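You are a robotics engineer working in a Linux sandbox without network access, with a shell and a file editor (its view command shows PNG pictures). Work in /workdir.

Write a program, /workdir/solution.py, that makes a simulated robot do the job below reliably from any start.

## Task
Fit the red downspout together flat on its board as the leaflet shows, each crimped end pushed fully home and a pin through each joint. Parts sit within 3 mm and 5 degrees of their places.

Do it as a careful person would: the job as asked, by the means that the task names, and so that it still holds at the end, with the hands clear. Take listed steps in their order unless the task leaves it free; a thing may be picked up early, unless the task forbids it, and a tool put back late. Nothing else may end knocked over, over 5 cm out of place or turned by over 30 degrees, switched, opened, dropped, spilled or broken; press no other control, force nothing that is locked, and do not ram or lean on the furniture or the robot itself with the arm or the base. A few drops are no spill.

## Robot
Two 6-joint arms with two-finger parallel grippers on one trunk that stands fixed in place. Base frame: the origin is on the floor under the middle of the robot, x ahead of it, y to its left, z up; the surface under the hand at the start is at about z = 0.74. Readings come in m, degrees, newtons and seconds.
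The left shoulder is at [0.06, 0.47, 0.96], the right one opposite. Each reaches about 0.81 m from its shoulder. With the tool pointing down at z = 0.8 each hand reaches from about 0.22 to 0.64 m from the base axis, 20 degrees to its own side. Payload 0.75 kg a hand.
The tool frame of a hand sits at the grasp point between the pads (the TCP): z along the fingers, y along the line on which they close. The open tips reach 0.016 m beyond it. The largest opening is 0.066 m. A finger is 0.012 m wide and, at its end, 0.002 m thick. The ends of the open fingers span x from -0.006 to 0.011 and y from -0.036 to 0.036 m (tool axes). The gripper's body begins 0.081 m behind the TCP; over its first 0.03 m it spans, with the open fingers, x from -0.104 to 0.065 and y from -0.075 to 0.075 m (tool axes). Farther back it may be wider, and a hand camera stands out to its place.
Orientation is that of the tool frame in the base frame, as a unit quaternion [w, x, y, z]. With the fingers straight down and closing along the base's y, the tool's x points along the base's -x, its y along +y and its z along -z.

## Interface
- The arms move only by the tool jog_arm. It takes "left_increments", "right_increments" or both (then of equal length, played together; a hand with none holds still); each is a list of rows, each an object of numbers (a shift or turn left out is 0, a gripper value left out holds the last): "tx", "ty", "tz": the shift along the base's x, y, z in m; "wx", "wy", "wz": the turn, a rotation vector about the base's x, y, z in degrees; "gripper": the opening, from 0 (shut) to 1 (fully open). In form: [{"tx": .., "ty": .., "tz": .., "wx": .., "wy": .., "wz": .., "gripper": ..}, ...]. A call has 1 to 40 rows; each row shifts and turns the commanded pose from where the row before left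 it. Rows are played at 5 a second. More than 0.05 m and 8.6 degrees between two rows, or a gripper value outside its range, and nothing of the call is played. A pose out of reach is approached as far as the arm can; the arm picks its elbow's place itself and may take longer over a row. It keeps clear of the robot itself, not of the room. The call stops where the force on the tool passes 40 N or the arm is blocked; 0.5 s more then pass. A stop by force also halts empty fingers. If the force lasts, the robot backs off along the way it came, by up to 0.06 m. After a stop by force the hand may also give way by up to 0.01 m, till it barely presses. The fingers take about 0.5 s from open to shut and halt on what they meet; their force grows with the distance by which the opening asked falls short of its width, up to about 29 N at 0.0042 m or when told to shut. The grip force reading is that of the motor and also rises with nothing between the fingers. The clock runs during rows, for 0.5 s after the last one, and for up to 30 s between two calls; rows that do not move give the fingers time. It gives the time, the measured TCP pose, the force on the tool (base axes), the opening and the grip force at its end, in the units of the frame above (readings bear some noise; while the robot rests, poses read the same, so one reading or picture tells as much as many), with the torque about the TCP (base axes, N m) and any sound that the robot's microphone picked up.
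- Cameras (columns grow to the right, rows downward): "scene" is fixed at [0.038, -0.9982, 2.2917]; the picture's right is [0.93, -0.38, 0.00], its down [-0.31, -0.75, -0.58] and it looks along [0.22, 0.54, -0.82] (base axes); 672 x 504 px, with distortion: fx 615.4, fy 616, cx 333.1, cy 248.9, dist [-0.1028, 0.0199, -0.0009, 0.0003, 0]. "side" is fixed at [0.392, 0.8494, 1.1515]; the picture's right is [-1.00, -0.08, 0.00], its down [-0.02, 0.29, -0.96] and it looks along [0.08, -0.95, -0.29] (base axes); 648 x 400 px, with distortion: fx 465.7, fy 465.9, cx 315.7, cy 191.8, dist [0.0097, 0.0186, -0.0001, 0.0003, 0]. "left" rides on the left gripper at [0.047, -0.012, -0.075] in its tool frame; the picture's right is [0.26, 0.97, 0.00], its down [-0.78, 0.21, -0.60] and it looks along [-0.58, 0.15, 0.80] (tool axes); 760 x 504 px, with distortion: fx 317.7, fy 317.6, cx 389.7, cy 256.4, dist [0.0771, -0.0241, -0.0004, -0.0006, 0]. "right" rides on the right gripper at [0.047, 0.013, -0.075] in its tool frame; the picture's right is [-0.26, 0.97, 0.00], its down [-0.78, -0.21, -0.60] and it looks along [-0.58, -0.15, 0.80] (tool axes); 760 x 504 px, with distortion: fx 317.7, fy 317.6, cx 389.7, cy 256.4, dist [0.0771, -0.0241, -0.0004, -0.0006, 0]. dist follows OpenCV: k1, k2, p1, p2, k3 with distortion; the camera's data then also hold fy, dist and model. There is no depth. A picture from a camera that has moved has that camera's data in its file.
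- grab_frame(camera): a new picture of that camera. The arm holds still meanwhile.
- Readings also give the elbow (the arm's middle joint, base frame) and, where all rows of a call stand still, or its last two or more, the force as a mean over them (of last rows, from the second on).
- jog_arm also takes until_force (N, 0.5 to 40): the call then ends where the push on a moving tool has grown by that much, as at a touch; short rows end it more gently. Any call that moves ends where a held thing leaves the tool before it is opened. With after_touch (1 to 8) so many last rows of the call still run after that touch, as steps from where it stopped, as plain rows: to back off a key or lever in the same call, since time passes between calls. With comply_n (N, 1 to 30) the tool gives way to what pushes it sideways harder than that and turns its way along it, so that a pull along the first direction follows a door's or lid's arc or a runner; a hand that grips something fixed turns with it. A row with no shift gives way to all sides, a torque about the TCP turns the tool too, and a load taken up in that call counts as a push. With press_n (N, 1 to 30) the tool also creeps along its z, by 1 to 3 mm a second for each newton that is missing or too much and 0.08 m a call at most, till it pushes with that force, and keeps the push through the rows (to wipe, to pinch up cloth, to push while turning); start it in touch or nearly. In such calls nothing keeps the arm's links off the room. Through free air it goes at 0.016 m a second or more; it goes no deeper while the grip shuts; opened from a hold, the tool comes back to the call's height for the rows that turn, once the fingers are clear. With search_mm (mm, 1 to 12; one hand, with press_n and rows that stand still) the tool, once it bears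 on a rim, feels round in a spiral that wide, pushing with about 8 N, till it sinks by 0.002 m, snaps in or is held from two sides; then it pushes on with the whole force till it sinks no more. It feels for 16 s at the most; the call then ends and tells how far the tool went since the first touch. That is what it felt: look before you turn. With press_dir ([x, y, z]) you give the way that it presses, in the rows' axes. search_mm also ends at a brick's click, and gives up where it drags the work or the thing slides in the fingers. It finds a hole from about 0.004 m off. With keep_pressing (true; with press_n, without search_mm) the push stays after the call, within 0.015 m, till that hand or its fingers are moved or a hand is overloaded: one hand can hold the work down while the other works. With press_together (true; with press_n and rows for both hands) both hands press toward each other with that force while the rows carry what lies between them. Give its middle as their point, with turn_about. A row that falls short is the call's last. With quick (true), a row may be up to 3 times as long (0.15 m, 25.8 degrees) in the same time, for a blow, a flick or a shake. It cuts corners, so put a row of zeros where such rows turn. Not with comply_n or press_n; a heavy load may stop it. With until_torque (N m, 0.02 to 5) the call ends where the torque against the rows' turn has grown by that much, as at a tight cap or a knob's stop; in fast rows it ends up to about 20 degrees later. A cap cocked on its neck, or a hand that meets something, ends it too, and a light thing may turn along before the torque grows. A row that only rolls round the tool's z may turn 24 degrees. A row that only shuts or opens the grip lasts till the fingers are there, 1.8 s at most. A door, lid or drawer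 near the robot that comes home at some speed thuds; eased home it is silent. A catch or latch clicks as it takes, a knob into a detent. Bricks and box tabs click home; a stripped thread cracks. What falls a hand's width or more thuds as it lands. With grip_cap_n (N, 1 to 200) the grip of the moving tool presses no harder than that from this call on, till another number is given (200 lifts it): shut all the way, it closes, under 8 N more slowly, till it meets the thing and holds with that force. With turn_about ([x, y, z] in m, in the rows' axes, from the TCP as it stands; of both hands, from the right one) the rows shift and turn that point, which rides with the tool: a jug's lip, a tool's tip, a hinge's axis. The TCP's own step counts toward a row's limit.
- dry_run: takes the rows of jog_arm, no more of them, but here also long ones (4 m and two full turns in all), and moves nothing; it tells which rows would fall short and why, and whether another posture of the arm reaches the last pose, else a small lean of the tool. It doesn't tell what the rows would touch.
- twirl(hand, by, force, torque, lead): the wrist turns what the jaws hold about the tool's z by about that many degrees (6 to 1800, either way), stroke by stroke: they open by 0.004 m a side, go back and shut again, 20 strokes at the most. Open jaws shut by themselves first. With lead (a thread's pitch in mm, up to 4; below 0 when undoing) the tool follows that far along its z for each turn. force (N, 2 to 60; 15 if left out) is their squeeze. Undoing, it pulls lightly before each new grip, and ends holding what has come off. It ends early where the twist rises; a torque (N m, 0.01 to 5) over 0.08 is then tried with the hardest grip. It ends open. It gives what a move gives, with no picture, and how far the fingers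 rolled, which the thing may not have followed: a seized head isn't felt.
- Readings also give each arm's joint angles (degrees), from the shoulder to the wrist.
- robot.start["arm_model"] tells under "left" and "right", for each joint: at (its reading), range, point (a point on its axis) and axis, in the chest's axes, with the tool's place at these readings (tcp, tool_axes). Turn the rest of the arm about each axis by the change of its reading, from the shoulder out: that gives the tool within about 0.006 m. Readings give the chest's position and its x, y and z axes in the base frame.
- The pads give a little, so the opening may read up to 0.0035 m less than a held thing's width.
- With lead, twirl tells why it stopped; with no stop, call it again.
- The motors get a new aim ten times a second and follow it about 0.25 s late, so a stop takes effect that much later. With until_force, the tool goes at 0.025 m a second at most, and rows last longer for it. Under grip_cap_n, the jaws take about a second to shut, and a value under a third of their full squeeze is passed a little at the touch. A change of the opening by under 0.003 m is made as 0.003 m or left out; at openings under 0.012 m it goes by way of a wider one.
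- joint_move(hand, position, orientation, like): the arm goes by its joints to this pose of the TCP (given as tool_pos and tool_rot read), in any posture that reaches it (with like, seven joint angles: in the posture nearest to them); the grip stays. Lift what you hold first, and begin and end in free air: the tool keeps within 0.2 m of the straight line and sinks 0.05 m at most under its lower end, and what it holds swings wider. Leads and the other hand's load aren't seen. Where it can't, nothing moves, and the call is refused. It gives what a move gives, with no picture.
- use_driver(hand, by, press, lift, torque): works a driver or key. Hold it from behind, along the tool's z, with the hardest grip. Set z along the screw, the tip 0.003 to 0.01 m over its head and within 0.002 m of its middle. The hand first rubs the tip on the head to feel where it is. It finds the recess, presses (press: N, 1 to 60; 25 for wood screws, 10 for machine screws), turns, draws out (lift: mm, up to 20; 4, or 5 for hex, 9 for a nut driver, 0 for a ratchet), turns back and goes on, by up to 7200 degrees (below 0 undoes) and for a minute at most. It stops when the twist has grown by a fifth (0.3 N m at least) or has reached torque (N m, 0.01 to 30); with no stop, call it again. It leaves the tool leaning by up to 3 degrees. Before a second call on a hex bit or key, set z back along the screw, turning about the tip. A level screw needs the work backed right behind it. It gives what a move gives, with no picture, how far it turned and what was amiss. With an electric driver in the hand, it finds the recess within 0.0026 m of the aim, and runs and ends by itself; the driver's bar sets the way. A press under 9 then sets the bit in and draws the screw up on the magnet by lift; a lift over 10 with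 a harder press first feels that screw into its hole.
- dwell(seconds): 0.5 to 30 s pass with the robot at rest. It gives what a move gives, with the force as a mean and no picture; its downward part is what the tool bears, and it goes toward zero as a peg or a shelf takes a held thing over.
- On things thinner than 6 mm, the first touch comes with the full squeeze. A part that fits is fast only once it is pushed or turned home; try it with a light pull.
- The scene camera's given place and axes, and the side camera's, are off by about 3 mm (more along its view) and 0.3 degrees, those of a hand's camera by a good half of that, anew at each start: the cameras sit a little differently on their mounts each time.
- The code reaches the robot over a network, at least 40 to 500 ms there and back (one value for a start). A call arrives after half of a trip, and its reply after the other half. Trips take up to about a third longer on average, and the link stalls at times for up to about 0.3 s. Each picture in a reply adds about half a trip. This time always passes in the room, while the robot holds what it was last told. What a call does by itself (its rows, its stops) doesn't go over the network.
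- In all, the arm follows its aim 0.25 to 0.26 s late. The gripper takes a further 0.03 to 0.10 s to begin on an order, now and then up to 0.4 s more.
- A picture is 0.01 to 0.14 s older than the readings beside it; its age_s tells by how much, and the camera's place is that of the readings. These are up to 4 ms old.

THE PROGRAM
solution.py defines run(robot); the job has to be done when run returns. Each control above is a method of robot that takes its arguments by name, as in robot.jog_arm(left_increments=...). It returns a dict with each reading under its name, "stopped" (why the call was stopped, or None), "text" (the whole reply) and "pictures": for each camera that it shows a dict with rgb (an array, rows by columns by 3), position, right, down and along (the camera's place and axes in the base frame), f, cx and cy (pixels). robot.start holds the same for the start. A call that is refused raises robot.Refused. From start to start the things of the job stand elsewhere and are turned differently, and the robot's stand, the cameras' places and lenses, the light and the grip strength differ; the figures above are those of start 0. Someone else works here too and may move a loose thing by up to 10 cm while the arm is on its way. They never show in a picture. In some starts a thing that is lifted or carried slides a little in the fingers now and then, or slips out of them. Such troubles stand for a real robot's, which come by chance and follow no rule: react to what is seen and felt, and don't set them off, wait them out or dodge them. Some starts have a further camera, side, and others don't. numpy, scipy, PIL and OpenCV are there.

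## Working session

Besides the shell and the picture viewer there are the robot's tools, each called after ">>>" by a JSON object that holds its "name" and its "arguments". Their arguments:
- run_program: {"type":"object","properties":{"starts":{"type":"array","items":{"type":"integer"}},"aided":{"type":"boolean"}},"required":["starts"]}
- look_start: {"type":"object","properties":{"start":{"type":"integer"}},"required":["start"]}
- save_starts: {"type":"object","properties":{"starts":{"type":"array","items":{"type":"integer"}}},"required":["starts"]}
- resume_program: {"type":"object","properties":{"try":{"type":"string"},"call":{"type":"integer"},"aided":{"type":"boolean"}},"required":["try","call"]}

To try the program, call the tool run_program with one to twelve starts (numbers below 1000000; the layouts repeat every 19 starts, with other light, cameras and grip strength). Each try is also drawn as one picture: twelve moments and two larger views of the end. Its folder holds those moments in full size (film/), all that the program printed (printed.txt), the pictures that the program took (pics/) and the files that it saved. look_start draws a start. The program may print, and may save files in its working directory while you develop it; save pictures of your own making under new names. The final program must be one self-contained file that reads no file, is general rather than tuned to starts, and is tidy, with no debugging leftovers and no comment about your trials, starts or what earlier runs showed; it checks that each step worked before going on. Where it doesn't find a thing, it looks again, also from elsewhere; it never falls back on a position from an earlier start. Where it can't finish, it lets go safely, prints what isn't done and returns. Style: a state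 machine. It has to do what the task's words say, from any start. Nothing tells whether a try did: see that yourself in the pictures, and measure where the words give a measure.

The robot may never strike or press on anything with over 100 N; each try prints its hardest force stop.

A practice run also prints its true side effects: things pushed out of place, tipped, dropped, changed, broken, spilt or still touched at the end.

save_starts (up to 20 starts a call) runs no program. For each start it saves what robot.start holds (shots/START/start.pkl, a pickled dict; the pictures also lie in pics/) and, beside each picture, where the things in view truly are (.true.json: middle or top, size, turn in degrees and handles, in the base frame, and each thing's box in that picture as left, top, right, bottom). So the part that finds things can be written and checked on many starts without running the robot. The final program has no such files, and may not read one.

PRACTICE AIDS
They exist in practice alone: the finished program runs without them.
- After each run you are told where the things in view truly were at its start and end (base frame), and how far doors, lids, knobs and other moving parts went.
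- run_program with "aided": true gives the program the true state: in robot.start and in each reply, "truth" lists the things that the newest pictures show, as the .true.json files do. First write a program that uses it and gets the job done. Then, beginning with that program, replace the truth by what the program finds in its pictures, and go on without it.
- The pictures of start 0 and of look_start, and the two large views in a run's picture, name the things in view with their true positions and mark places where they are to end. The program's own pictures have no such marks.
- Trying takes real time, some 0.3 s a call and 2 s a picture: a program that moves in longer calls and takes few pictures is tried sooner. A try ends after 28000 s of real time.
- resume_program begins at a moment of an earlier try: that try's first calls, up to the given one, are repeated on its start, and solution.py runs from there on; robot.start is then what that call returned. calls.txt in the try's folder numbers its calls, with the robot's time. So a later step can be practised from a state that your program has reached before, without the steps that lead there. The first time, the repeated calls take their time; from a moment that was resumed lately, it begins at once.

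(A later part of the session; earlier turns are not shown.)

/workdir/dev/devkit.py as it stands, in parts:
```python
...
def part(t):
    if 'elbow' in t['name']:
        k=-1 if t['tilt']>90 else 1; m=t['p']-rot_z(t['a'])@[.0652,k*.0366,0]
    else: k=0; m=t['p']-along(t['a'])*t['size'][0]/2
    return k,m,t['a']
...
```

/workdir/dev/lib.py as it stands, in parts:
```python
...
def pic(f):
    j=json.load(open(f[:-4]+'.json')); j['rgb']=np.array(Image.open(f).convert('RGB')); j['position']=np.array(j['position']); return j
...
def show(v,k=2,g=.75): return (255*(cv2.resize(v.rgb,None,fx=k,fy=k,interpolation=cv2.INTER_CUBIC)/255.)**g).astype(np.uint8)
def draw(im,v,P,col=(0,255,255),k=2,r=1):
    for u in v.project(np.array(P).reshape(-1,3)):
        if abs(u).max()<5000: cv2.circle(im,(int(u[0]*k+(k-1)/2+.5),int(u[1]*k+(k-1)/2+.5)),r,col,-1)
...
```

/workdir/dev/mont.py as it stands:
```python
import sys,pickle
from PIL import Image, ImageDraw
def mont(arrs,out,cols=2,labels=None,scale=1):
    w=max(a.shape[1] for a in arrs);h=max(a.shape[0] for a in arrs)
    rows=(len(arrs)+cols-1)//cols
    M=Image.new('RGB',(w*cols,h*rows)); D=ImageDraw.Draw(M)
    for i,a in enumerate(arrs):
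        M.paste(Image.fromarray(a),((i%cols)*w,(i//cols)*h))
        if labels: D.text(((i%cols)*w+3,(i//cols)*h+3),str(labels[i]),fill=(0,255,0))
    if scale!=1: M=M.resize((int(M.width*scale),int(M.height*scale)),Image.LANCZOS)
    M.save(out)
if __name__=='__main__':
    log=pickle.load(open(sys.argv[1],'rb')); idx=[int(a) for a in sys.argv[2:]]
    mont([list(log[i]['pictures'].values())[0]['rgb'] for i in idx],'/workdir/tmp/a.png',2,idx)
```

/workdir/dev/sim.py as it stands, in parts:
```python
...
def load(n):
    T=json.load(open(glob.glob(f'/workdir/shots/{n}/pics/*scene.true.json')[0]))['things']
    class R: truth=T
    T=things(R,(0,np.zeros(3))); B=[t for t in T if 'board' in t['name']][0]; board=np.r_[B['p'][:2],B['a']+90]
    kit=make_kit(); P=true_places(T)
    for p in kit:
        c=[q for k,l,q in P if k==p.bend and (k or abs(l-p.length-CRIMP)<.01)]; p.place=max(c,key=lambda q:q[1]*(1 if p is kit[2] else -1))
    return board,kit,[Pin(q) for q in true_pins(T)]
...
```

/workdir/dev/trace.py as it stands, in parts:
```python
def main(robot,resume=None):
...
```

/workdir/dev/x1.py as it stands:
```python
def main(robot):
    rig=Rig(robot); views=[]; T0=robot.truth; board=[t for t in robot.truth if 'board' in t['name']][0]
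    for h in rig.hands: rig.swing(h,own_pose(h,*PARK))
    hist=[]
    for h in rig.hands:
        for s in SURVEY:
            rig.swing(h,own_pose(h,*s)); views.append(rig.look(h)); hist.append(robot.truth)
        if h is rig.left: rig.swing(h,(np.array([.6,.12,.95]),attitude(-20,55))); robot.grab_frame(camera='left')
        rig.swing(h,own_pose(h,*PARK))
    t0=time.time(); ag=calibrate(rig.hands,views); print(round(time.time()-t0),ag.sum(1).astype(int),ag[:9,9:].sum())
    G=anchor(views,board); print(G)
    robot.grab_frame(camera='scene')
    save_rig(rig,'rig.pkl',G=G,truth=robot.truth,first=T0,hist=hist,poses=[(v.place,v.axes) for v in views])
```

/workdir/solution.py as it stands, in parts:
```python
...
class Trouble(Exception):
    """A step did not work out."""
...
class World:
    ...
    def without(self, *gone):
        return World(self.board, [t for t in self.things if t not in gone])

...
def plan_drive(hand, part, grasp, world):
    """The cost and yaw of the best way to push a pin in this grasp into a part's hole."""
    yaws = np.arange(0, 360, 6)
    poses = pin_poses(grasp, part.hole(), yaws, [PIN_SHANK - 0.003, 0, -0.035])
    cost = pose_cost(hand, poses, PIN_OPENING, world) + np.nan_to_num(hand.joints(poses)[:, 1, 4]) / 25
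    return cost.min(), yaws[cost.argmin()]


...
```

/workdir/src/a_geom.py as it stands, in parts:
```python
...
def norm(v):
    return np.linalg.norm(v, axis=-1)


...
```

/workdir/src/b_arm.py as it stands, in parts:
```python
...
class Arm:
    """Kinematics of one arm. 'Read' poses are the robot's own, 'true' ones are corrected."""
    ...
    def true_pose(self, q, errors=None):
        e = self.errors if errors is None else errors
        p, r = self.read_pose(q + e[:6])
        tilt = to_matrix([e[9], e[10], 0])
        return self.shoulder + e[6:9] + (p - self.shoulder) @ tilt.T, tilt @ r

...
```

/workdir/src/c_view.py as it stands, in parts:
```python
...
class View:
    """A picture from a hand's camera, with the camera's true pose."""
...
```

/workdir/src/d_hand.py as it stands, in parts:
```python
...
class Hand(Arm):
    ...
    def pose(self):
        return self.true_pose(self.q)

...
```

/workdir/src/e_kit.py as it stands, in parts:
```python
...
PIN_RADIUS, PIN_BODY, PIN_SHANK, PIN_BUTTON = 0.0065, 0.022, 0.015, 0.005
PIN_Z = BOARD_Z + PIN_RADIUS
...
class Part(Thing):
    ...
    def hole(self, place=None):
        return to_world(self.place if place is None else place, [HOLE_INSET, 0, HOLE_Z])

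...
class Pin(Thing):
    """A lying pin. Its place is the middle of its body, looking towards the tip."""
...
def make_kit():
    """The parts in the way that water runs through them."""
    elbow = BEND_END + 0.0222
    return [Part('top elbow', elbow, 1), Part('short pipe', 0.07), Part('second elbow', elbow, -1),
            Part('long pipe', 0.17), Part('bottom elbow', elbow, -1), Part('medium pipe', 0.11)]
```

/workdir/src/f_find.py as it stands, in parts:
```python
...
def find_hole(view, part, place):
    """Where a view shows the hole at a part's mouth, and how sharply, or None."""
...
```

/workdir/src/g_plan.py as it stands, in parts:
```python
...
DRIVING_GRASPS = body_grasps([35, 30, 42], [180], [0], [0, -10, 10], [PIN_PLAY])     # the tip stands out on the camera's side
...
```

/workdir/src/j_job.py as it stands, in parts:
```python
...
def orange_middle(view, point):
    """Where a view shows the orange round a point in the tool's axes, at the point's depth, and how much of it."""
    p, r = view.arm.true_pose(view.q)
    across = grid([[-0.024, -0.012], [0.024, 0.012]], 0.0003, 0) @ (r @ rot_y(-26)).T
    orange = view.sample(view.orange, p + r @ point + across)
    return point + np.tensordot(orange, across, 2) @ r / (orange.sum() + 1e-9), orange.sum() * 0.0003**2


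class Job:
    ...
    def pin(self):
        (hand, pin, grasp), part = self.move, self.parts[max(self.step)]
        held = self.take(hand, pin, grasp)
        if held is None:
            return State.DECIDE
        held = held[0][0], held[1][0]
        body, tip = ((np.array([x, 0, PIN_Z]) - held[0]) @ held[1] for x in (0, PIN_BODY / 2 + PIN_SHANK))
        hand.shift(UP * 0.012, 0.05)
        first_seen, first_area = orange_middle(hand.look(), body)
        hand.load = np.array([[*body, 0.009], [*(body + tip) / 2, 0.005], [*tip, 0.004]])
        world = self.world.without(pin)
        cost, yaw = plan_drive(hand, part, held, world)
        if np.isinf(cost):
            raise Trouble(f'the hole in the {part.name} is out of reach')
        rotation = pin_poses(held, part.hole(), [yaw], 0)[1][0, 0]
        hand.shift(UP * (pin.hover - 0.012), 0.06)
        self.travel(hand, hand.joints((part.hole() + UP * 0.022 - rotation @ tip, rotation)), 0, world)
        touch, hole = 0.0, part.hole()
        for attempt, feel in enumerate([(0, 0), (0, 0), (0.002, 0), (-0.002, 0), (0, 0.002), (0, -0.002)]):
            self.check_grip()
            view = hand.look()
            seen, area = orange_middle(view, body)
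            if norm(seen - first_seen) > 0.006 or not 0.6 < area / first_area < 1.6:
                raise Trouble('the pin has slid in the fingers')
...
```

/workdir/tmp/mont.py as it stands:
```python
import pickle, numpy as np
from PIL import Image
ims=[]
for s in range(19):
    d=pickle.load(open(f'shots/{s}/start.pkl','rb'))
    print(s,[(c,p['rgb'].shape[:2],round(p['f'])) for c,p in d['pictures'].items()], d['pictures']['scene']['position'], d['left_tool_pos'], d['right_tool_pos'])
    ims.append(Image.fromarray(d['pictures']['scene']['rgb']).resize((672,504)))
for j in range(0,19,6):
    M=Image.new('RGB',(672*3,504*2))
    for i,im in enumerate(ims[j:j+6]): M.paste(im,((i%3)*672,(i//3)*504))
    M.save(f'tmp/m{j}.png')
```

```bash
cd /workdir && cat dev/trace.py dev/devkit.py dev/mk.sh dev/lib.py dev/hp.py dev/pm.py dev/sim.py dev/sh.sh
```

```text
def main(robot,resume=None):
    T0=robot.truth; t00=time.time()
    class J(Job):
        G=None
        def nm(s,t): return 'p' if isinstance(t,Pin) else 'BSALCM'[s.parts.index(t)]
        def err(s,t):
            if s.G is None or not robot.truth: return ''
            T=things(robot,s.G)
            try: q=min(true_pins(T),key=lambda q:norm(q[:2]-t.place[:2])) if isinstance(t,Pin) else true_of(t,t.place,T)
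            except ValueError: return s.nm(t)+'?'
            return s.nm(t)+str((relative(q,t.place)*[1e3,1e3,1]).round(1))
        def observe(s,views,th,reach=.006):
            old=[t.place for t in th]
            try: Job.observe(s,views,th,reach)
            finally: print('     seen',robot.n,*[s.err(t)+' moved'+str((relative(o,t.place)*[1e3,1e3,1]).round(1)) for t,o in zip(th,old)])
        def locate(s,views):
            if s.G is None and T0:
                try: s.G=anchor(views,[t for t in T0 if 'board' in t['name']][0])
                except Exception as e: print('no anchor',e)
            ok=Job.locate(s,views); keep=robot.truth
            if not s.moves: robot.truth=T0
            print('  located',ok,*[s.err(t) or s.nm(t) if t.place is not None else s.nm(t)+'-NONE' for t in s.parts+s.pins]); robot.truth=keep
            return ok
        def note_standing_pins(s,views):
            Job.note_standing_pins(s,views)
            if s.reached==5: print('     standing',[[round(1e3*h,1) for h in (pin_height(v,s.parts[i]) for v in views if norm(v.place-s.parts[i].hole())<.33) if h==h] for i in PIN_ORDER])
        def run(s,state=State.SURVEY):
            while state is not State.END:
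                if state is State.DECIDE: s.save()
                else:
                    d=''
                    if state in(State.CARRY,State.PUSH):
                        m=s.move; g=m.grasp; d=f"{s.nm(m.thing)} {m.hand.side} lean{g.lean[0]:.0f} tw{g.twist[0]:.0f} tilt{np.degrees(np.arcsin(g.pose[1][0,2,1])):.0f} w{g.width[0]*1e3:.0f}/{g.opening[0]*1e3:.0f} lift{m.lift} cost{m.cost:.1f} {m.thing.place.round(3)}->{m.places[-1].round(3)}"
                    if state is State.PIN: d=f"{s.nm(s.parts[max(s.step)])} {s.move[0].side} lean{s.move[2].lean[0]:.0f} tw{s.move[2].twist[0]:.0f} {s.move[1].place.round(3)}"
                    print(f'{robot.n} [{time.time()-t00:.0f}s]',state.name,d,flush=True)
                was=state
                try: state=getattr(s,state.name.lower())()
                except (Trouble,robot.Refused) as e:
                    s.troubles.append(str(e)); print('  !! TROUBLE',robot.n,e,flush=True); state=State.RECOVER if state is not State.LEAVE else State.END
                    if len(s.troubles)>STOP_AT: return
                if was is State.MEASURE: print('     seam',*[s.nm(s.parts[i]) for i in s.step],(seam(s.parts,*s.step)*[1e3,1e3,1]).round(1))
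        def save(s):
            d={k:v for k,v in s.__dict__.items() if k not in('robot','move','hold','hands','parts','pins','out')}
            pickle.dump((d,[{k:v for k,v in h.__dict__.items() if k!='robot'} for h in s.hands],[(p.place,p.pinned) for p in s.parts],[p.place for p in s.pins],[h in s.out for h in s.hands]),open(f'job{robot.n+N0}.pkl','wb'))
    j=J(robot); N0=0
    if resume:
        d,hs,ps,pins,out=pickle.load(open(f'/workdir/runs/{resume[0]}/job{resume[1]}.pkl','rb')); j.__dict__.update(d); robot.n=resume[1]; j.troubles=[]
        for h,x in zip(j.hands,hs): h.__dict__.update(x)
        for p,x in zip(j.parts,ps): p.place,p.pinned=x
        j.pins=[Pin(p) for p in pins]; j.out=[h for h,o in zip(j.hands,out) if o]
    j.run(State.DECIDE if resume else State.SURVEY)
    robot.grab_frame(camera='scene')
    if robot.truth:
        T=things(robot,(0,np.zeros(3))); k=make_kit()
        if j.G is not None:
            for p,q in zip(k,j.parts): p.place=true_of(q,q.place,things(robot,j.G))
            print('TRUE seams',*[(seam(k,*s)*[1e3,1e3,1]).round(1) for s in STEPS])
STOP_AT=2
import pickle,os,sys,time
np.set_printoptions(precision=4,suppress=True,linewidth=200)
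class Spy:
    """counts calls, keeps replies"""
    def __init__(s,robot): s._r=robot; s.start=robot.start; s.Refused=robot.Refused; s.n=0; s.truth=robot.start.get('truth'); s.log=[]
    def __getattr__(s,k):
        f=getattr(s._r,k)
        def g(**kw):
            r=f(**kw); s.n+=1
            if r.get('truth'): s.truth=r['truth']
            s.log.append((s.n,k,kw,{a:b for a,b in r.items() if a!='pictures'})); s.last=r
            return r
        return g
def anchor(views,board):
    """my world <- true world, by the dev map"""
    sys.path.insert(0,'/workdir/dev'); import grain,__main__; __main__.Map=grain.Map
    m=pickle.load(open('/workdir/dev/map.pkl','rb')); B=(board['centre'][0],board['centre'][1],board['yaw']+90); out=[]
    for v in views:
        c=grain.Cam(dict(rgb=v.rgb,f=v.lens[0,0],fy=v.lens[1,1],cx=v.lens[0,2],cy=v.lens[1,2],dist=v.dist,position=v.place,right=v.axes[:,0],down=v.axes[:,1],along=v.axes[:,2]))
        grain.to_board(c,B); ncc,_=m.search(c,yaws=(-1.5,0,1.5),tilts=(0,),rng=10)
        if ncc<.7: continue
        R=rot_z(B[2])@c.R; t=rot_z(B[2])@c.t+[B[0],B[1],0]; D=v.axes@R.T; o=np.r_[B[:2],.752]
        out.append(np.r_[heading(D[:,0]),(v.place+D@(o-t))[:2]])
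    a=np.median(out,0); return a[0],np.r_[a[1:],0]-rot_z(a[0])@[B[0],B[1],0]
def save_rig(rig,name,**kw):
    pickle.dump(([{k:v for k,v in h.__dict__.items() if k!='robot'} for h in rig.hands],kw),open(name,'wb')); print('saved',name,'at call',rig.robot.n)
def load_rig(robot,name):
    rig=Rig(robot); hs,kw=pickle.load(open(name,'rb'))
    for h,d in zip(rig.hands,hs): h.__dict__.update(d)
    return rig,kw
def say(rig,h,tag=''):
    g=h.true_pose(h.goal); p=h.pose; r=rig.reply
    extra=[l for l in r['text'].split('\n') if not l.startswith(('time_s','left_','right_','chest','left joints allow','right joints allow'))]
    print(rig.robot.n,tag,h.side[0],p[0],'err',((p[0]-g[0])*1e3).round(1),to_turn(p[1]@g[1].T).round(1),'F',h.force.round(1),'w',h.width,r[h.side+'_gripper_force'],r['stopped'] or '',extra or '')
def things(robot,G):
    out=[]
    for t in robot.truth: out.append(dict(t,p=rot_z(G[0])@t['centre']+G[1],a=t.get('yaw',0)+G[0]))
    return out
def scene(rig,names=('pipe','elbow'),cam='scene'):
    rig.robot.grab_frame(camera=cam); print('   truth',rig.robot.n,[(t['name'].replace('red ','')[:5],*t['centre'],t['yaw'],t['tilt']) for t in rig.robot.truth if any(n in t['name'] for n in names)])
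def centre_line(kind,s):
    """point and heading at arc length s"""
    if kind==0 or s<.04: return np.array([s,0,0]),0
    a=min(np.degrees((s-.04)/.055),75); e=max(0,s-.04-np.radians(75)*.055)
    return np.array([.04+.055*np.sin(np.radians(a)),kind*.055*(1-np.cos(np.radians(a))),0])+e*along(kind*a),kind*a
def part(t):
    if 'elbow' in t['name']:
        k=-1 if t['tilt']>90 else 1; m=t['p']-rot_z(t['a'])@[.0652,k*.0366,0]
    else: k=0; m=t['p']-along(t['a'])*t['size'][0]/2
    return k,m,t['a']
EL=.04+np.radians(75)*.055+.025
def run(robot):
    robot=Spy(robot)
    try: main(robot)
    finally: pickle.dump(robot.log,open('log.pkl','wb'))
def fresh_rig(robot,name):
    rig=Rig(robot); hs,kw=pickle.load(open(name,'rb'))
    for h,d in zip(rig.hands,hs): h.errors=d['errors']; h.command=h.aim(h.q,np.zeros(6))
    return rig,kw
def true_places(T):
    out=[]
    for t in T:
        if 'red' in t['name'] and ('pipe' in t['name'] or 'elbow' in t['name']):
            k,m,a=part(t); out.append((k,t['size'][0],np.r_[m[:2],a]))
    return out
def true_of(p,place,T):
    c=[q for k,l,q in true_places(T) if k==p.bend and (k or abs(l-p.length-CRIMP)<.01)]
    return min(c,key=lambda q:np.linalg.norm(q[:2]-place[:2]))
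def true_pins(T): return [np.r_[(t['p']-.005*along(t['a']+90))[:2],t['a']+90] for t in T if 'pin' in t['name'] and t['tilt']>45]
#!/bin/bash
cd /workdir; cat src/[a-y]_*.py dev/devkit.py "$@" > solution.py; python -m py_compile solution.py
import glob,pickle,json,sys,time
exec(''.join(open(f).read() for f in sorted(glob.glob('/workdir/src/[a-y]_*.py'))))
np.set_printoptions(precision=4,suppress=True,linewidth=200)
sys.path.insert(0,'/workdir/dev')
from mont import mont
from PIL import Image
exec(open('/workdir/dev/devkit.py').read())
def arms_of(f):
    hs,kw=pickle.load(open(f,'rb')); arms={}
    for d in hs: a=Arm(d['side']); a.errors=d['errors']; arms[d['side']]=a
    return arms,kw
def pic(f):
    j=json.load(open(f[:-4]+'.json')); j['rgb']=np.array(Image.open(f).convert('RGB')); j['position']=np.array(j['position']); return j
def views_of(run,arms):
    return {f.split('/')[-1][:-4]:View(arms[f.split('_')[-1][:-4]],pic(f)) for f in sorted(glob.glob(f'/workdir/runs/{run}/pics/*.png')) if f.split('_')[-1][:-4] in arms and '/000_' not in f}
def show(v,k=2,g=.75): return (255*(cv2.resize(v.rgb,None,fx=k,fy=k,interpolation=cv2.INTER_CUBIC)/255.)**g).astype(np.uint8)
def draw(im,v,P,col=(0,255,255),k=2,r=1):
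    for u in v.project(np.array(P).reshape(-1,3)):
        if abs(u).max()<5000: cv2.circle(im,(int(u[0]*k+(k-1)/2+.5),int(u[1]*k+(k-1)/2+.5)),r,col,-1)
def survey(run):
    arms,kw=arms_of(f'/workdir/runs/{run}/rig.pkl'); V=list(views_of(run,arms).values())
    if len(V)==19: V.pop(9)
    for v,(p,a) in zip(V,kw['poses']): v.place,v.axes=p,a
    class R: truth=kw.get('first',kw['truth'])
    return arms,V,things(R,kw['G'])
RUNS=[f'023_start{n}' for n in range(19,29)]
exec(open('/workdir/dev/lib.py').read())
run,job,a,b=sys.argv[1],*map(int,sys.argv[2:5])
d,hs,ps,pins,out=pickle.load(open(f'/workdir/runs/{run}/job{job}.pkl','rb'))
class R: start=None
for n,k,kw,r in pickle.load(open(f'/workdir/runs/{run}/log.pkl','rb')):
    if not a<=n<=b or k!='jog_arm': continue
    side='left' if 'left_increments' in kw else 'right'; R.start=r; h=Hand(side,R); h.errors=[x for x in hs if x['side']==side][0]['errors']; p,m=h.pose
    print(n,len(kw[side+'_increments']),(p*1e3).round(1),'yaw',heading(m[:,1]).round(1),'z-axis',np.degrees(m[:2,2]).round(1),'w',r[side+'_width'],'F',r[side+'_force'])
import sys,glob; sys.path.insert(0,'/workdir/dev')
from mont import mont
import numpy as np
from PIL import Image
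run=sys.argv[1]; fs=sorted(glob.glob(f'/workdir/runs/{run}/pics/*.png'))
sel=[f for f in fs if any(f.split('/')[-1].startswith(a) for a in sys.argv[2:])] if len(sys.argv)>2 else fs
mont([(255*(np.array(Image.open(f).convert('RGB'))/255.)**.75).astype(np.uint8) for f in sel],'/workdir/tmp/a.png',2 if len(sel)<=6 else 3,[f.split('/')[-1] for f in sel],1 if len(sel)<=6 else .75)
exec(open('/workdir/dev/lib.py').read())
def load(n):
    T=json.load(open(glob.glob(f'/workdir/shots/{n}/pics/*scene.true.json')[0]))['things']
    class R: truth=T
    T=things(R,(0,np.zeros(3))); B=[t for t in T if 'board' in t['name']][0]; board=np.r_[B['p'][:2],B['a']+90]
    kit=make_kit(); P=true_places(T)
    for p in kit:
        c=[q for k,l,q in P if k==p.bend and (k or abs(l-p.length-CRIMP)<.01)]; p.place=max(c,key=lambda q:q[1]*(1 if p is kit[2] else -1))
    return board,kit,[Pin(q) for q in true_pins(T)]
def drawworld(board,kit,pins,move=None,k=600):
    im=np.full((int(.5*k),int(1.0*k),3),255,np.uint8); f=lambda P:(np.c_[.5-to_local(board,P)[:,1],.25-to_local(board,P)[:,0]]*k).astype(np.int32)
    for c,h in((np.zeros(2),BOARD_HALF),(RACK_PLACE[:2],RACK_HALF)): cv2.polylines(im,[f(to_world(board,[[c[0]+a*h[0],c[1]+b*h[1],0] for a,b in((1,1),(1,-1),(-1,-1),(-1,1))]))],True,(150,120,60))
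    def d(t,pl,col):
        if isinstance(t,Pin): cv2.polylines(im,[f(to_world(pl,[[-.016,0,0],[.026,0,0]]))],False,col); cv2.polylines(im,[f(to_world(pl,[[-.008,0,0],[.008,0,0]]))],False,col,6)
        else:
            a=t.points([-HALF_WIDTH],0);b=t.points([HALF_WIDTH],0); cv2.polylines(im,[f(to_world(pl,np.r_[a[:-2],t.points([0],0)[-1:],b[-3::-1]]))],True,col)
    for t in kit+pins: d(t,t.place,(200,0,0))
    if move:
        d(move.thing,move.places[-1],(0,150,0)); cv2.polylines(im,[f(np.array([compose(p,move.thing.middle) for p in move.places]))],False,(0,0,255))
    return im
def simulate(board,kit,pins,hands,ims=None):
    log=[]; worst=0
    for it in range(40):
        pl=Planner(hands,board,kit,pins); built=pl.built(); t0=time.time()
        if not built and not pl.joined(*STEPS[0]) and not pl.workable(kit[3].place): m=pl.lay_anchor()
        elif len(built)<5: m=pl.clear_pin() or pl.fit(*STEPS[len(built)])
        else:
            todo=[i for i in PIN_ORDER if not kit[i].pinned]
            if not todo: return True,log
            m=pl.pin(todo[0])
            if isinstance(m,tuple): kit[todo[0]].pinned=True; pins.remove(m[1]); log.append(f'PIN{m[0].side[0]}{int(m[2].lean[0])}'); continue
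        if ims is not None: ims.append(drawworld(board,kit,pins,m))
        if m is None: return False,log
        dt=time.time()-t0; g=m.grasp
        nm='p' if isinstance(m.thing,Pin) else 'BSALCM'[kit.index(m.thing)]
        log.append(f"{nm}{'>' if m.lift==0 else '^' if m.lift>.05 else '-'}{m.hand.side[0]}{int(g.lean[0])}"+(f't{int(g.twist[0])}' if g.twist[0] else '')+('T' if abs(g.pose[1][0,2,1])>.1 else '')+('E' if .03<g.width[0]<.05 else '')+f'({m.cost:.1f})'+(f'[{dt:.0f}s]' if dt>3 else ''))
        m.thing.place=m.places[-1]
    return False,log
if __name__=='__main__':
    hands=[Arm('left'),Arm('right')]
    for n in map(int,sys.argv[1:]) if len(sys.argv)>1 else range(19):
        ims=[]; t0=time.time(); ok,log=simulate(*load(n),hands,ims); print(n,ok,round(time.time()-t0),*log,flush=True)
    mont(ims,'/workdir/tmp/a.png',3,None,1)
cut -c1-420 | sed 's/A-l[0-9]*([0-9.]*) A>l[0-9]*([0-9.]*)/A/; s/B-l0(0.5) B>l0(0.7)/B/; s/C-r0(0.5) C>r0(0.5)/C/; s/M-r0(0.1) M>r0(0.1)/M/'
```

View /workdir/start0/pics/000_scene.png

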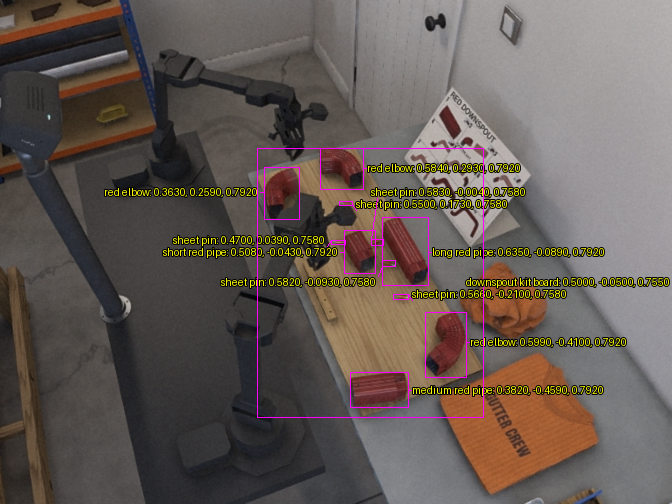

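```bash
cd /workdir && python - <<'E'
s=open('src/j_job.py').read()
s=s.replace("""        hand.load = np.array([[*body, 0.009], [*(body + tip) / 2, 0.005], [*tip, 0.004]])
        world = self.world.without(pin)
        cost, yaw = plan_drive(hand, part, held, world)
        if np.isinf(cost):
            raise Trouble(f'the hole in the {part.name} is out of reach')
""","""        world = self.world.without(pin)
        cost, yaw = plan_drive(hand, part, held, world)
        if np.isinf(cost):
            raise Trouble(f'the hole in the {part.name} is out of reach')
        hand.load = np.array([[*body, 0.009], [*(body + tip) / 2, 0.005], [*tip, 0.004]])
""")
open('src/j_job.py','w').write(s)
s=open('dev/trace.py').read()
s=s.replace("def main(robot,resume=None):\n","def main(robot):\n    resume=RESUME\n")
s=s.replace("STOP_AT=2","STOP_AT=2\nRESUME=None")
open('dev/trace.py','w').write(s)
E
cat > dev/mk.sh <<'E'
#!/bin/bash
# usage: mk.sh [python lines appended]
cd /workdir; cat src/[a-y]_*.py dev/devkit.py dev/trace.py > solution.py; for l in "$@"; do echo "$l" >> solution.py; done; python -m py_compile solution.py
E
bash dev/mk.sh "RESUME=('025_start11',329)"; tail -5 solution.py; grep -n "" runs/025_start11/printed.txt | tail -22 | cut -c1-220
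```

```text
            for p,q in zip(k,j.parts): p.place=true_of(q,q.place,things(robot,j.G))
            print('TRUE seams',*[(seam(k,*s)*[1e3,1e3,1]).round(1) for s in STEPS])
STOP_AT=2
RESUME=None
RESUME=('025_start11',329)
53:     seen 286 M[-0.9 -1.1  0.4] moved[ 0.4 -0.8  0. ]
54:298 [934s] MEASURE 
55:     seen 304 M[-0.6  0.6  0. ] moved[-0. -0.  0.] C[ 0.4 -0.2  0.1] moved[-0. -0.  0.]
56:     seam M C [39.5 -1.2 -1.1]
57:304 [950s] PUSH M right lean0 tw0 tilt0 w57/66 lift0.0 cost0.1 [  0.476  -0.175 192.772]->[  0.515  -0.167 193.87 ]
58:     seen 306 M[-1.5 -0.1  0.3] moved[-0.9 -0.7  0.2]
59:316 [995s] MEASURE 
60:     seen 322 M[-0.8 -0.5  0.7] moved[0. 0. 0.] C[ 0.4  0.6 -0.7] moved[ 0.  0. -0.]
61:     seam M C [0.1 0.7 0.4]
62:322 [1010s] MEASURE 
63:     seen 329 A[ 0.2 -0.1 -0.4] moved[ 0.   0.  -0.1] L[-0.3  1.   0.4] moved[ 0.  0. -0.]
64:     seam A L [ 1.1 -0.1 -0.2]
65:329 [1041s] PIN L left lean35 tw0 [ 0.486  0.095 39.   ]
66:     seen 332 p[   8.6    0.5 -178.7] moved[ 1.9 -0.2  3. ]
67:  !! TROUBLE 338 the hole in the long pipe is out of reach
68:338 [1078s] RECOVER 
69:343 [1105s] SURVEY 
70:     standing [[inf, inf, inf, inf], [inf, np.float64(23.3), inf, inf, inf, inf], [inf, inf, inf, inf], [inf, inf, inf], [inf, inf, inf, inf]]
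71:  located True B[0.6 1.2 0.5] S[ 0.4 -0.2 -0.7] A[ 0.2 -0.2 -1.4] L[-0.2  1.   0.1] C[ 0.8  0.7 -1. ] M[-0.2  0.1  0.1] p[ 0.8 -0.3  0.3] p[ 0.1 -0.3  0.3] p[ 0.5  0.2 -0.7] p[ 1.6 -0.4 -0.7] p[   8.9    0.7 -179.7]
72:391 [1254s] MEASURE 
73:  !! TROUBLE 397 the long pipe is not where it was
74:TRUE seams [ 2.1 -1.5 -1. ] [ 2.   0.4 -2. ] [0.2 0.4 0. ] [0.8 0.9 1. ] [ 1.4  0.5 -1. ]
```

>>> {"name": "resume_program", "arguments": {"try": "025_start11", "call": 329, "aided": true}}

```text
start 11: the program ran to its end; ended at 1093 s after 212 calls; force stops 0; side effects: none; picture: runs/026_start11/film.png
truly, at the start (base frame, m): red elbow middle [0.346, 0.41, 0.792], turned -90.0 degrees; short red pipe middle [0.346, 0.181, 0.792], turned 65.0 degrees; red elbow middle [0.534, 0.393, 0.792], turned -15.0 degrees; long red pipe middle [0.585, 0.011, 0.792], turned -90.0 degrees; red elbow middle [0.549, -0.31, 0.792], turned -90.0 degrees; medium red pipe middle [0.392, -0.313, 0.792], turned 165.0 degrees; sheet pin middle [0.467, 0.017, 0.758], turned -152.0 degrees; sheet pin middle [0.368, -0.085, 0.758], turned 12.0 degrees; sheet pin middle [0.396, 0.025, 0.758], turned 27.0 degrees; sheet pin middle [0.495, -0.02, 0.758], turned -140.0 degrees; sheet pin middle [0.513, 0.162, 0.758], turned -8.0 degrees; downspout kit board middle [0.45, 0.05, 0.755], turned -90.0 degrees
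truly, at the end (base frame, m): red elbow middle [0.407, 0.249, 0.792], turned -88.0 degrees; short red pipe middle [0.487, 0.204, 0.792], turned -13.0 degrees; red elbow middle [0.563, 0.147, 0.792], turned -15.0 degrees; long red pipe middle [0.587, 0.007, 0.792], turned -91.0 degrees; red elbow middle [0.55, -0.13, 0.792], turned -90.0 degrees; medium red pipe middle [0.45, -0.183, 0.792], turned -165.0 degrees; sheet pin middle [0.474, 0.02, 0.759], turned -152.0 degrees; sheet pin middle [0.375, -0.084, 0.759], turned 12.0 degrees; sheet pin middle [0.403, 0.028, 0.759], turned 27.0 degrees; sheet pin middle [0.501, -0.015, 0.759], turned -140.0 degrees; sheet pin middle [0.495, 0.101, 0.758], turned 132.0 degrees; downspout kit board middle [0.45, 0.05, 0.755], turned -90.0 degrees; downspout leaflet middle [0.881, 0.203, 0.873], turned -79.0 degrees
329 [0s] PIN L left lean35 tw0 [ 0.486  0.095 39.   ]
     seen 332 p[   9.     1.  -178.7] moved[ 1.5 -0.7  3. ]
  !! TROUBLE 382 the pin does not go into the hole in the long pipe
382 [141s] RECOVER 
387 [169s] SURVEY 
     standing [[inf, inf, inf, inf], [inf, np.float64(23.3), inf, inf, inf, inf], [inf, inf, inf, inf], [inf, inf], [inf, inf, inf, inf]]
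  located True B[0.6 1.5 0.5] S[ 0.6 -0.  -1. ] A[ 0.2 -0.2 -1.7] L[-0.2  0.3  0.2] C[-0.1  1.5 -1.2] M[-0.9  1.1 -0.8] p[ 0.7 -0.9  0.3] p[ 0.1 -0.3  0.3] p[ 0.5  0.2 -0.7] p[ 1.5  0.4 -0.7] p[   8.9    0.6 -179.7]
435 [291s] MEASURE 
     seen 441 A[ 0.2 -0.3 -0.6] moved[ 0.  -0.   0.1] L[-0.3  0.1  0.5] moved[-0.  0.  0.]
     seam A L [0.6 0.4 0.1]
441 [304s] MEASURE 
     seen 447 S[ 0.5 -0.1 -0.5] moved[ 0. -0.  0.] A[-0.4 -0.5 -0.2] moved[-0. -0.  0.]
     seam S A [ 1.1  0.7 -1.7]
447 [315s] MEASURE 
     seen 453 B[ 0.5  1.1 -0. ] moved[ 0.  0. -0.] S[ 0.5 -0.3 -0.5] moved[ 0. -0.  0.]
     seam B S [-0.5  0.3 -0.5]
453 [326s] MEASURE 
     seen 460 C[ 0.6 -0.3 -1.4] moved[ 0.  -0.1  0. ] L[ 1.2 -0.5  0.3] moved[ 0.1 -0.   0. ]
     seam C L [ 0.2  0.  -0.8]
460 [343s] MEASURE 
     seen 466 M[ 0.1  0.6 -0.2] moved[ 0. -0.  0.] C[ 0.7 -0.3 -1.2] moved[-0. -0.  0.]
     seam M C [0.4 0.9 1. ]
466 [356s] PIN L left lean35 tw0 [ 0.49   0.095 42.   ]
     seen 470 p[   9.2    0.7 -179.7] moved[-0.3 -0.   0. ]
  !! TROUBLE 481 the pin has slid in the fingers
481 [403s] RECOVER 
486 [426s] SURVEY 
     standing [[inf, inf, inf, inf], [inf, np.float64(23.0), inf, inf, inf, inf], [inf, inf, inf, inf], [inf, inf], [inf, inf, inf]]
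  located True B[0.4 1.3 0.3] S[ 0.5 -0.1 -1.1] A[ 0.4 -0.5 -1.5] L[ 0.3  0.7 -0. ] C[ 0.4  0.5 -1.4] M[-0.7  0.5 -0.6] p[ 0.8 -0.3  0.3] p[ 0.8  0.3 -0.7] p[-1.  -1.1  0.3] p[ 1.9  0.  -0.7] p[   8.9    0.6 -179.7]
534 [570s] MEASURE 
  !! TROUBLE 540 the long pipe is not where it was
TRUE seams [ 2.1 -0.5 -1. ] [ 2.   0.4 -2. ] [0.2 0.4 0. ] [0.8 0.9 1. ] [ 2.4 -0.9  0. ]
```

```bash
cd /workdir && ls runs/026_start11/pics | head -40 | tr '\n' ' '; head -30 runs/026_start11/calls.txt | cut -c1-200
```

```text
372_left.json 372_left.png 375_left.json 375_left.png 382_left.json 382_left.png 385_left.json 385_left.png 395_left.json 395_left.png 404_left.json 404_left.png 410_left.json 410_left.png 417_left.json 417_left.png 422_left.json 422_left.png 437_left.json 437_left.png 439_left.json 439_left.png 441_left.json 441_left.png 443_left.json 443_left.png 446_left.json 446_left.png 448_left.json 448_left.png 450_left.json 450_left.png 452_left.json 452_left.png 454_left.json 454_left.png 456_left.json 456_left.png 458_left.json 458_left.png 1 3.8 s jog_arm
2 8.2 s jog_arm
3 10.6 s jog_arm
4 10.6 s grab_frame
5 13.5 s jog_arm
6 13.6 s grab_frame
7 18.4 s jog_arm
8 18.5 s grab_frame
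9 23.1 s jog_arm
10 23.2 s grab_frame
11 25.7 s jog_arm
12 25.7 s grab_frame
13 30.0 s jog_arm
14 30.1 s grab_frame
15 34.3 s jog_arm
16 34.4 s grab_frame
17 40.0 s jog_arm
18 40.1 s grab_frame
19 43.8 s jog_arm
20 43.9 s grab_frame
21 47.6 s jog_arm
22 47.7 s grab_frame
23 51.3 s jog_arm
24 51.4 s grab_frame
25 53.9 s jog_arm
26 56.2 s jog_arm
27 56.3 s grab_frame
28 59.1 s jog_arm
29 59.2 s grab_frame
30 64.2 s jog_arm
```

```bash
cd /workdir && python dev/pm.py 026_start11 372 375 382 385 395 404
```

```text
(no output)
```

View /workdir/tmp/a.png

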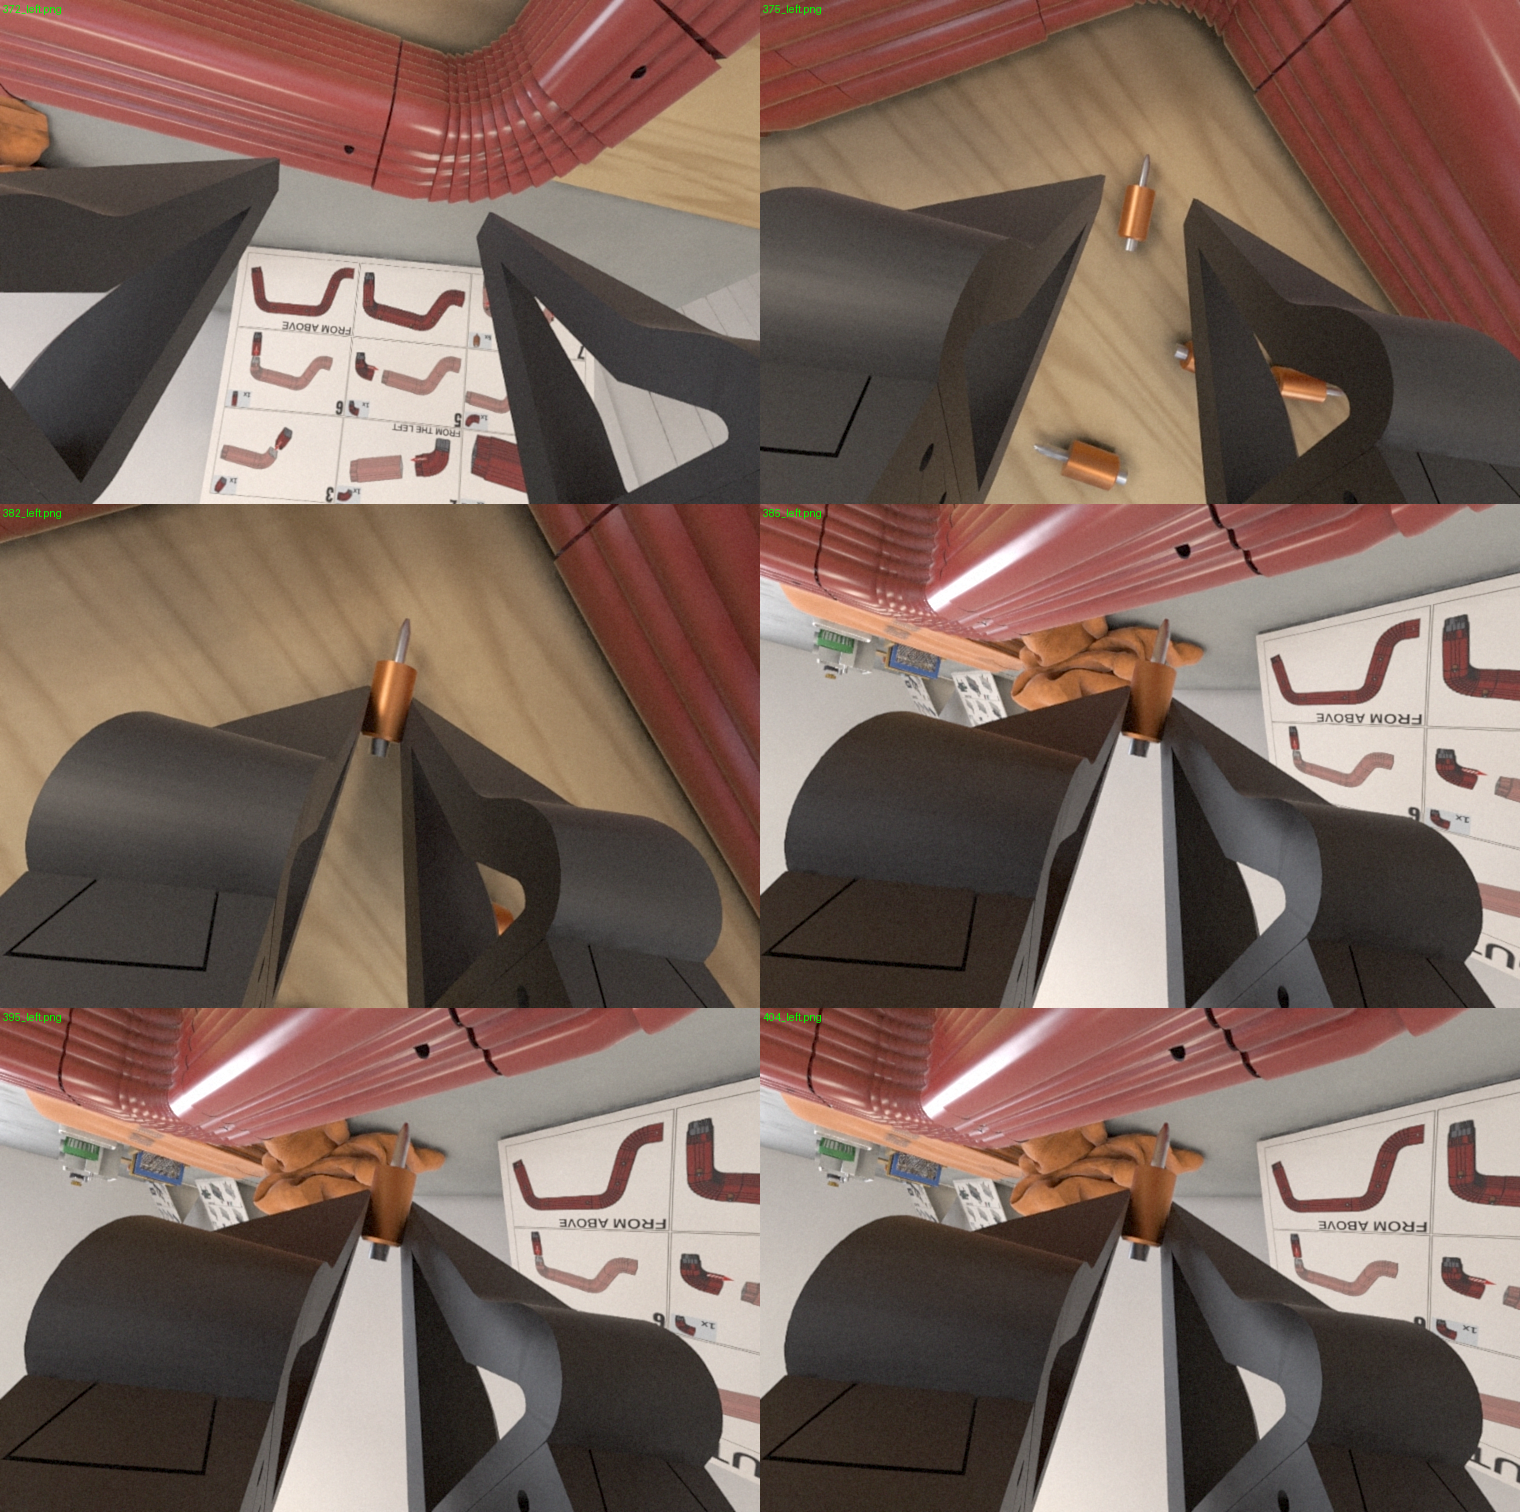

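```bash
cd /workdir && cat >> dev/lib.py <<'E'
def jobstate(run,call):
    d,hs,ps,pins,out=pickle.load(open(f'/workdir/runs/{run}/job{call}.pkl','rb')); arms={}
    for x in hs: a=Arm(x['side']); a.errors=x['errors']; a.tint=x['tint']; arms[a.side]=a
    kit=make_kit()
    for p,x in zip(kit,ps): p.place,p.pinned=x
    return d,arms,kit,[Pin(p) for p in pins]
def picmap(run):
    """call number -> picture file"""
    log=pickle.load(open(f'/workdir/runs/{run}/log.pkl','rb')); calls=[n for n,k,kw,r in log if k=='grab_frame']
    fs=sorted(glob.glob(f'/workdir/runs/{run}/pics/*.png'),key=lambda f:int(f.split('/')[-1].split('_')[0]))
    fs=[f for f in fs if '/000_' not in f]
    return dict(zip(calls[::-1],fs[::-1]))
def view_at(run,call,arms):
    f=picmap(run)[call]; return View(arms[f.split('_')[-1][:-4]],pic(f))
E
cat > tmp/t.py <<'E'
exec(open('/workdir/dev/lib.py').read())
run='026_start11'; d,arms,kit,pins=jobstate(run,329); pm=picmap(run); print({k:v[-12:-4] for k,v in pm.items() if k<385 or 466<k<485})
g=DRIVING_GRASPS[[0]]; held=g.pose[0][0],g.pose[1][0]
body, tip = ((np.array([x, 0, PIN_Z]) - held[0]) @ held[1] for x in (0, PIN_BODY / 2 + PIN_SHANK)); print(body,tip)
ims=[]
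for c in pm:
    if 333<c<385 or 471<c<485:
        v=view_at(run,c,arms); s,a=orange_middle(v,body); h=find_hole(v,kit[3],kit[3].place); print(c,(s-body)*1e3,a*1e6,h and (h[0]-kit[3].hole())*1e3)
        p,r=v.arm.true_pose(v.q); ax=(tip-body)/norm(tip-body); im=show(v,4); draw(im,v,[p+r@(body+ax*x) for x in(-.016,-.011,0,.011,.026)],k=4,r=2); ims.append(im[300:1100,1350:1800])
mont(ims,'/workdir/tmp/a.png',5,None,.7)
E
python tmp/t.py
```

```text
{481: '531_left', 478: '528_left', 470: '520_left', 377: '422_left', 372: '417_left', 365: '410_left', 359: '404_left', 351: '395_left', 341: '385_left', 338: '382_left', 332: '375_left'}
[0.004 0.    0.013] [0.0253 0.     0.0279]
481 [ 7.5825 -1.5414  3.6982] 377.3614 None
478 [1.6326 0.6838 0.7963] 230.29716 None
377 [ 7.4952 -1.3401  3.6557] 402.34344 [ 0.6703 -0.3468 -0.0001]
372 [ 7.6078 -1.5096  3.7106] 406.39465 [ 0.8536 -0.8804  0.    ]
365 [ 7.4462 -1.2595  3.6318] 403.777 [-0.1881 -0.1045  0.    ]
359 [ 7.3407 -1.26    3.5803] 400.8535 [ 0.359  -0.3309  0.    ]
351 [ 7.3841 -1.2216  3.6015] 402.0395 [ 0.489  -0.5935  0.    ]
341 [ 7.4927 -1.3972  3.6544] 406.3217 [ 0.5739 -0.4284  0.    ]
338 [2.956  0.7368 1.4417] 254.24947 None
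```

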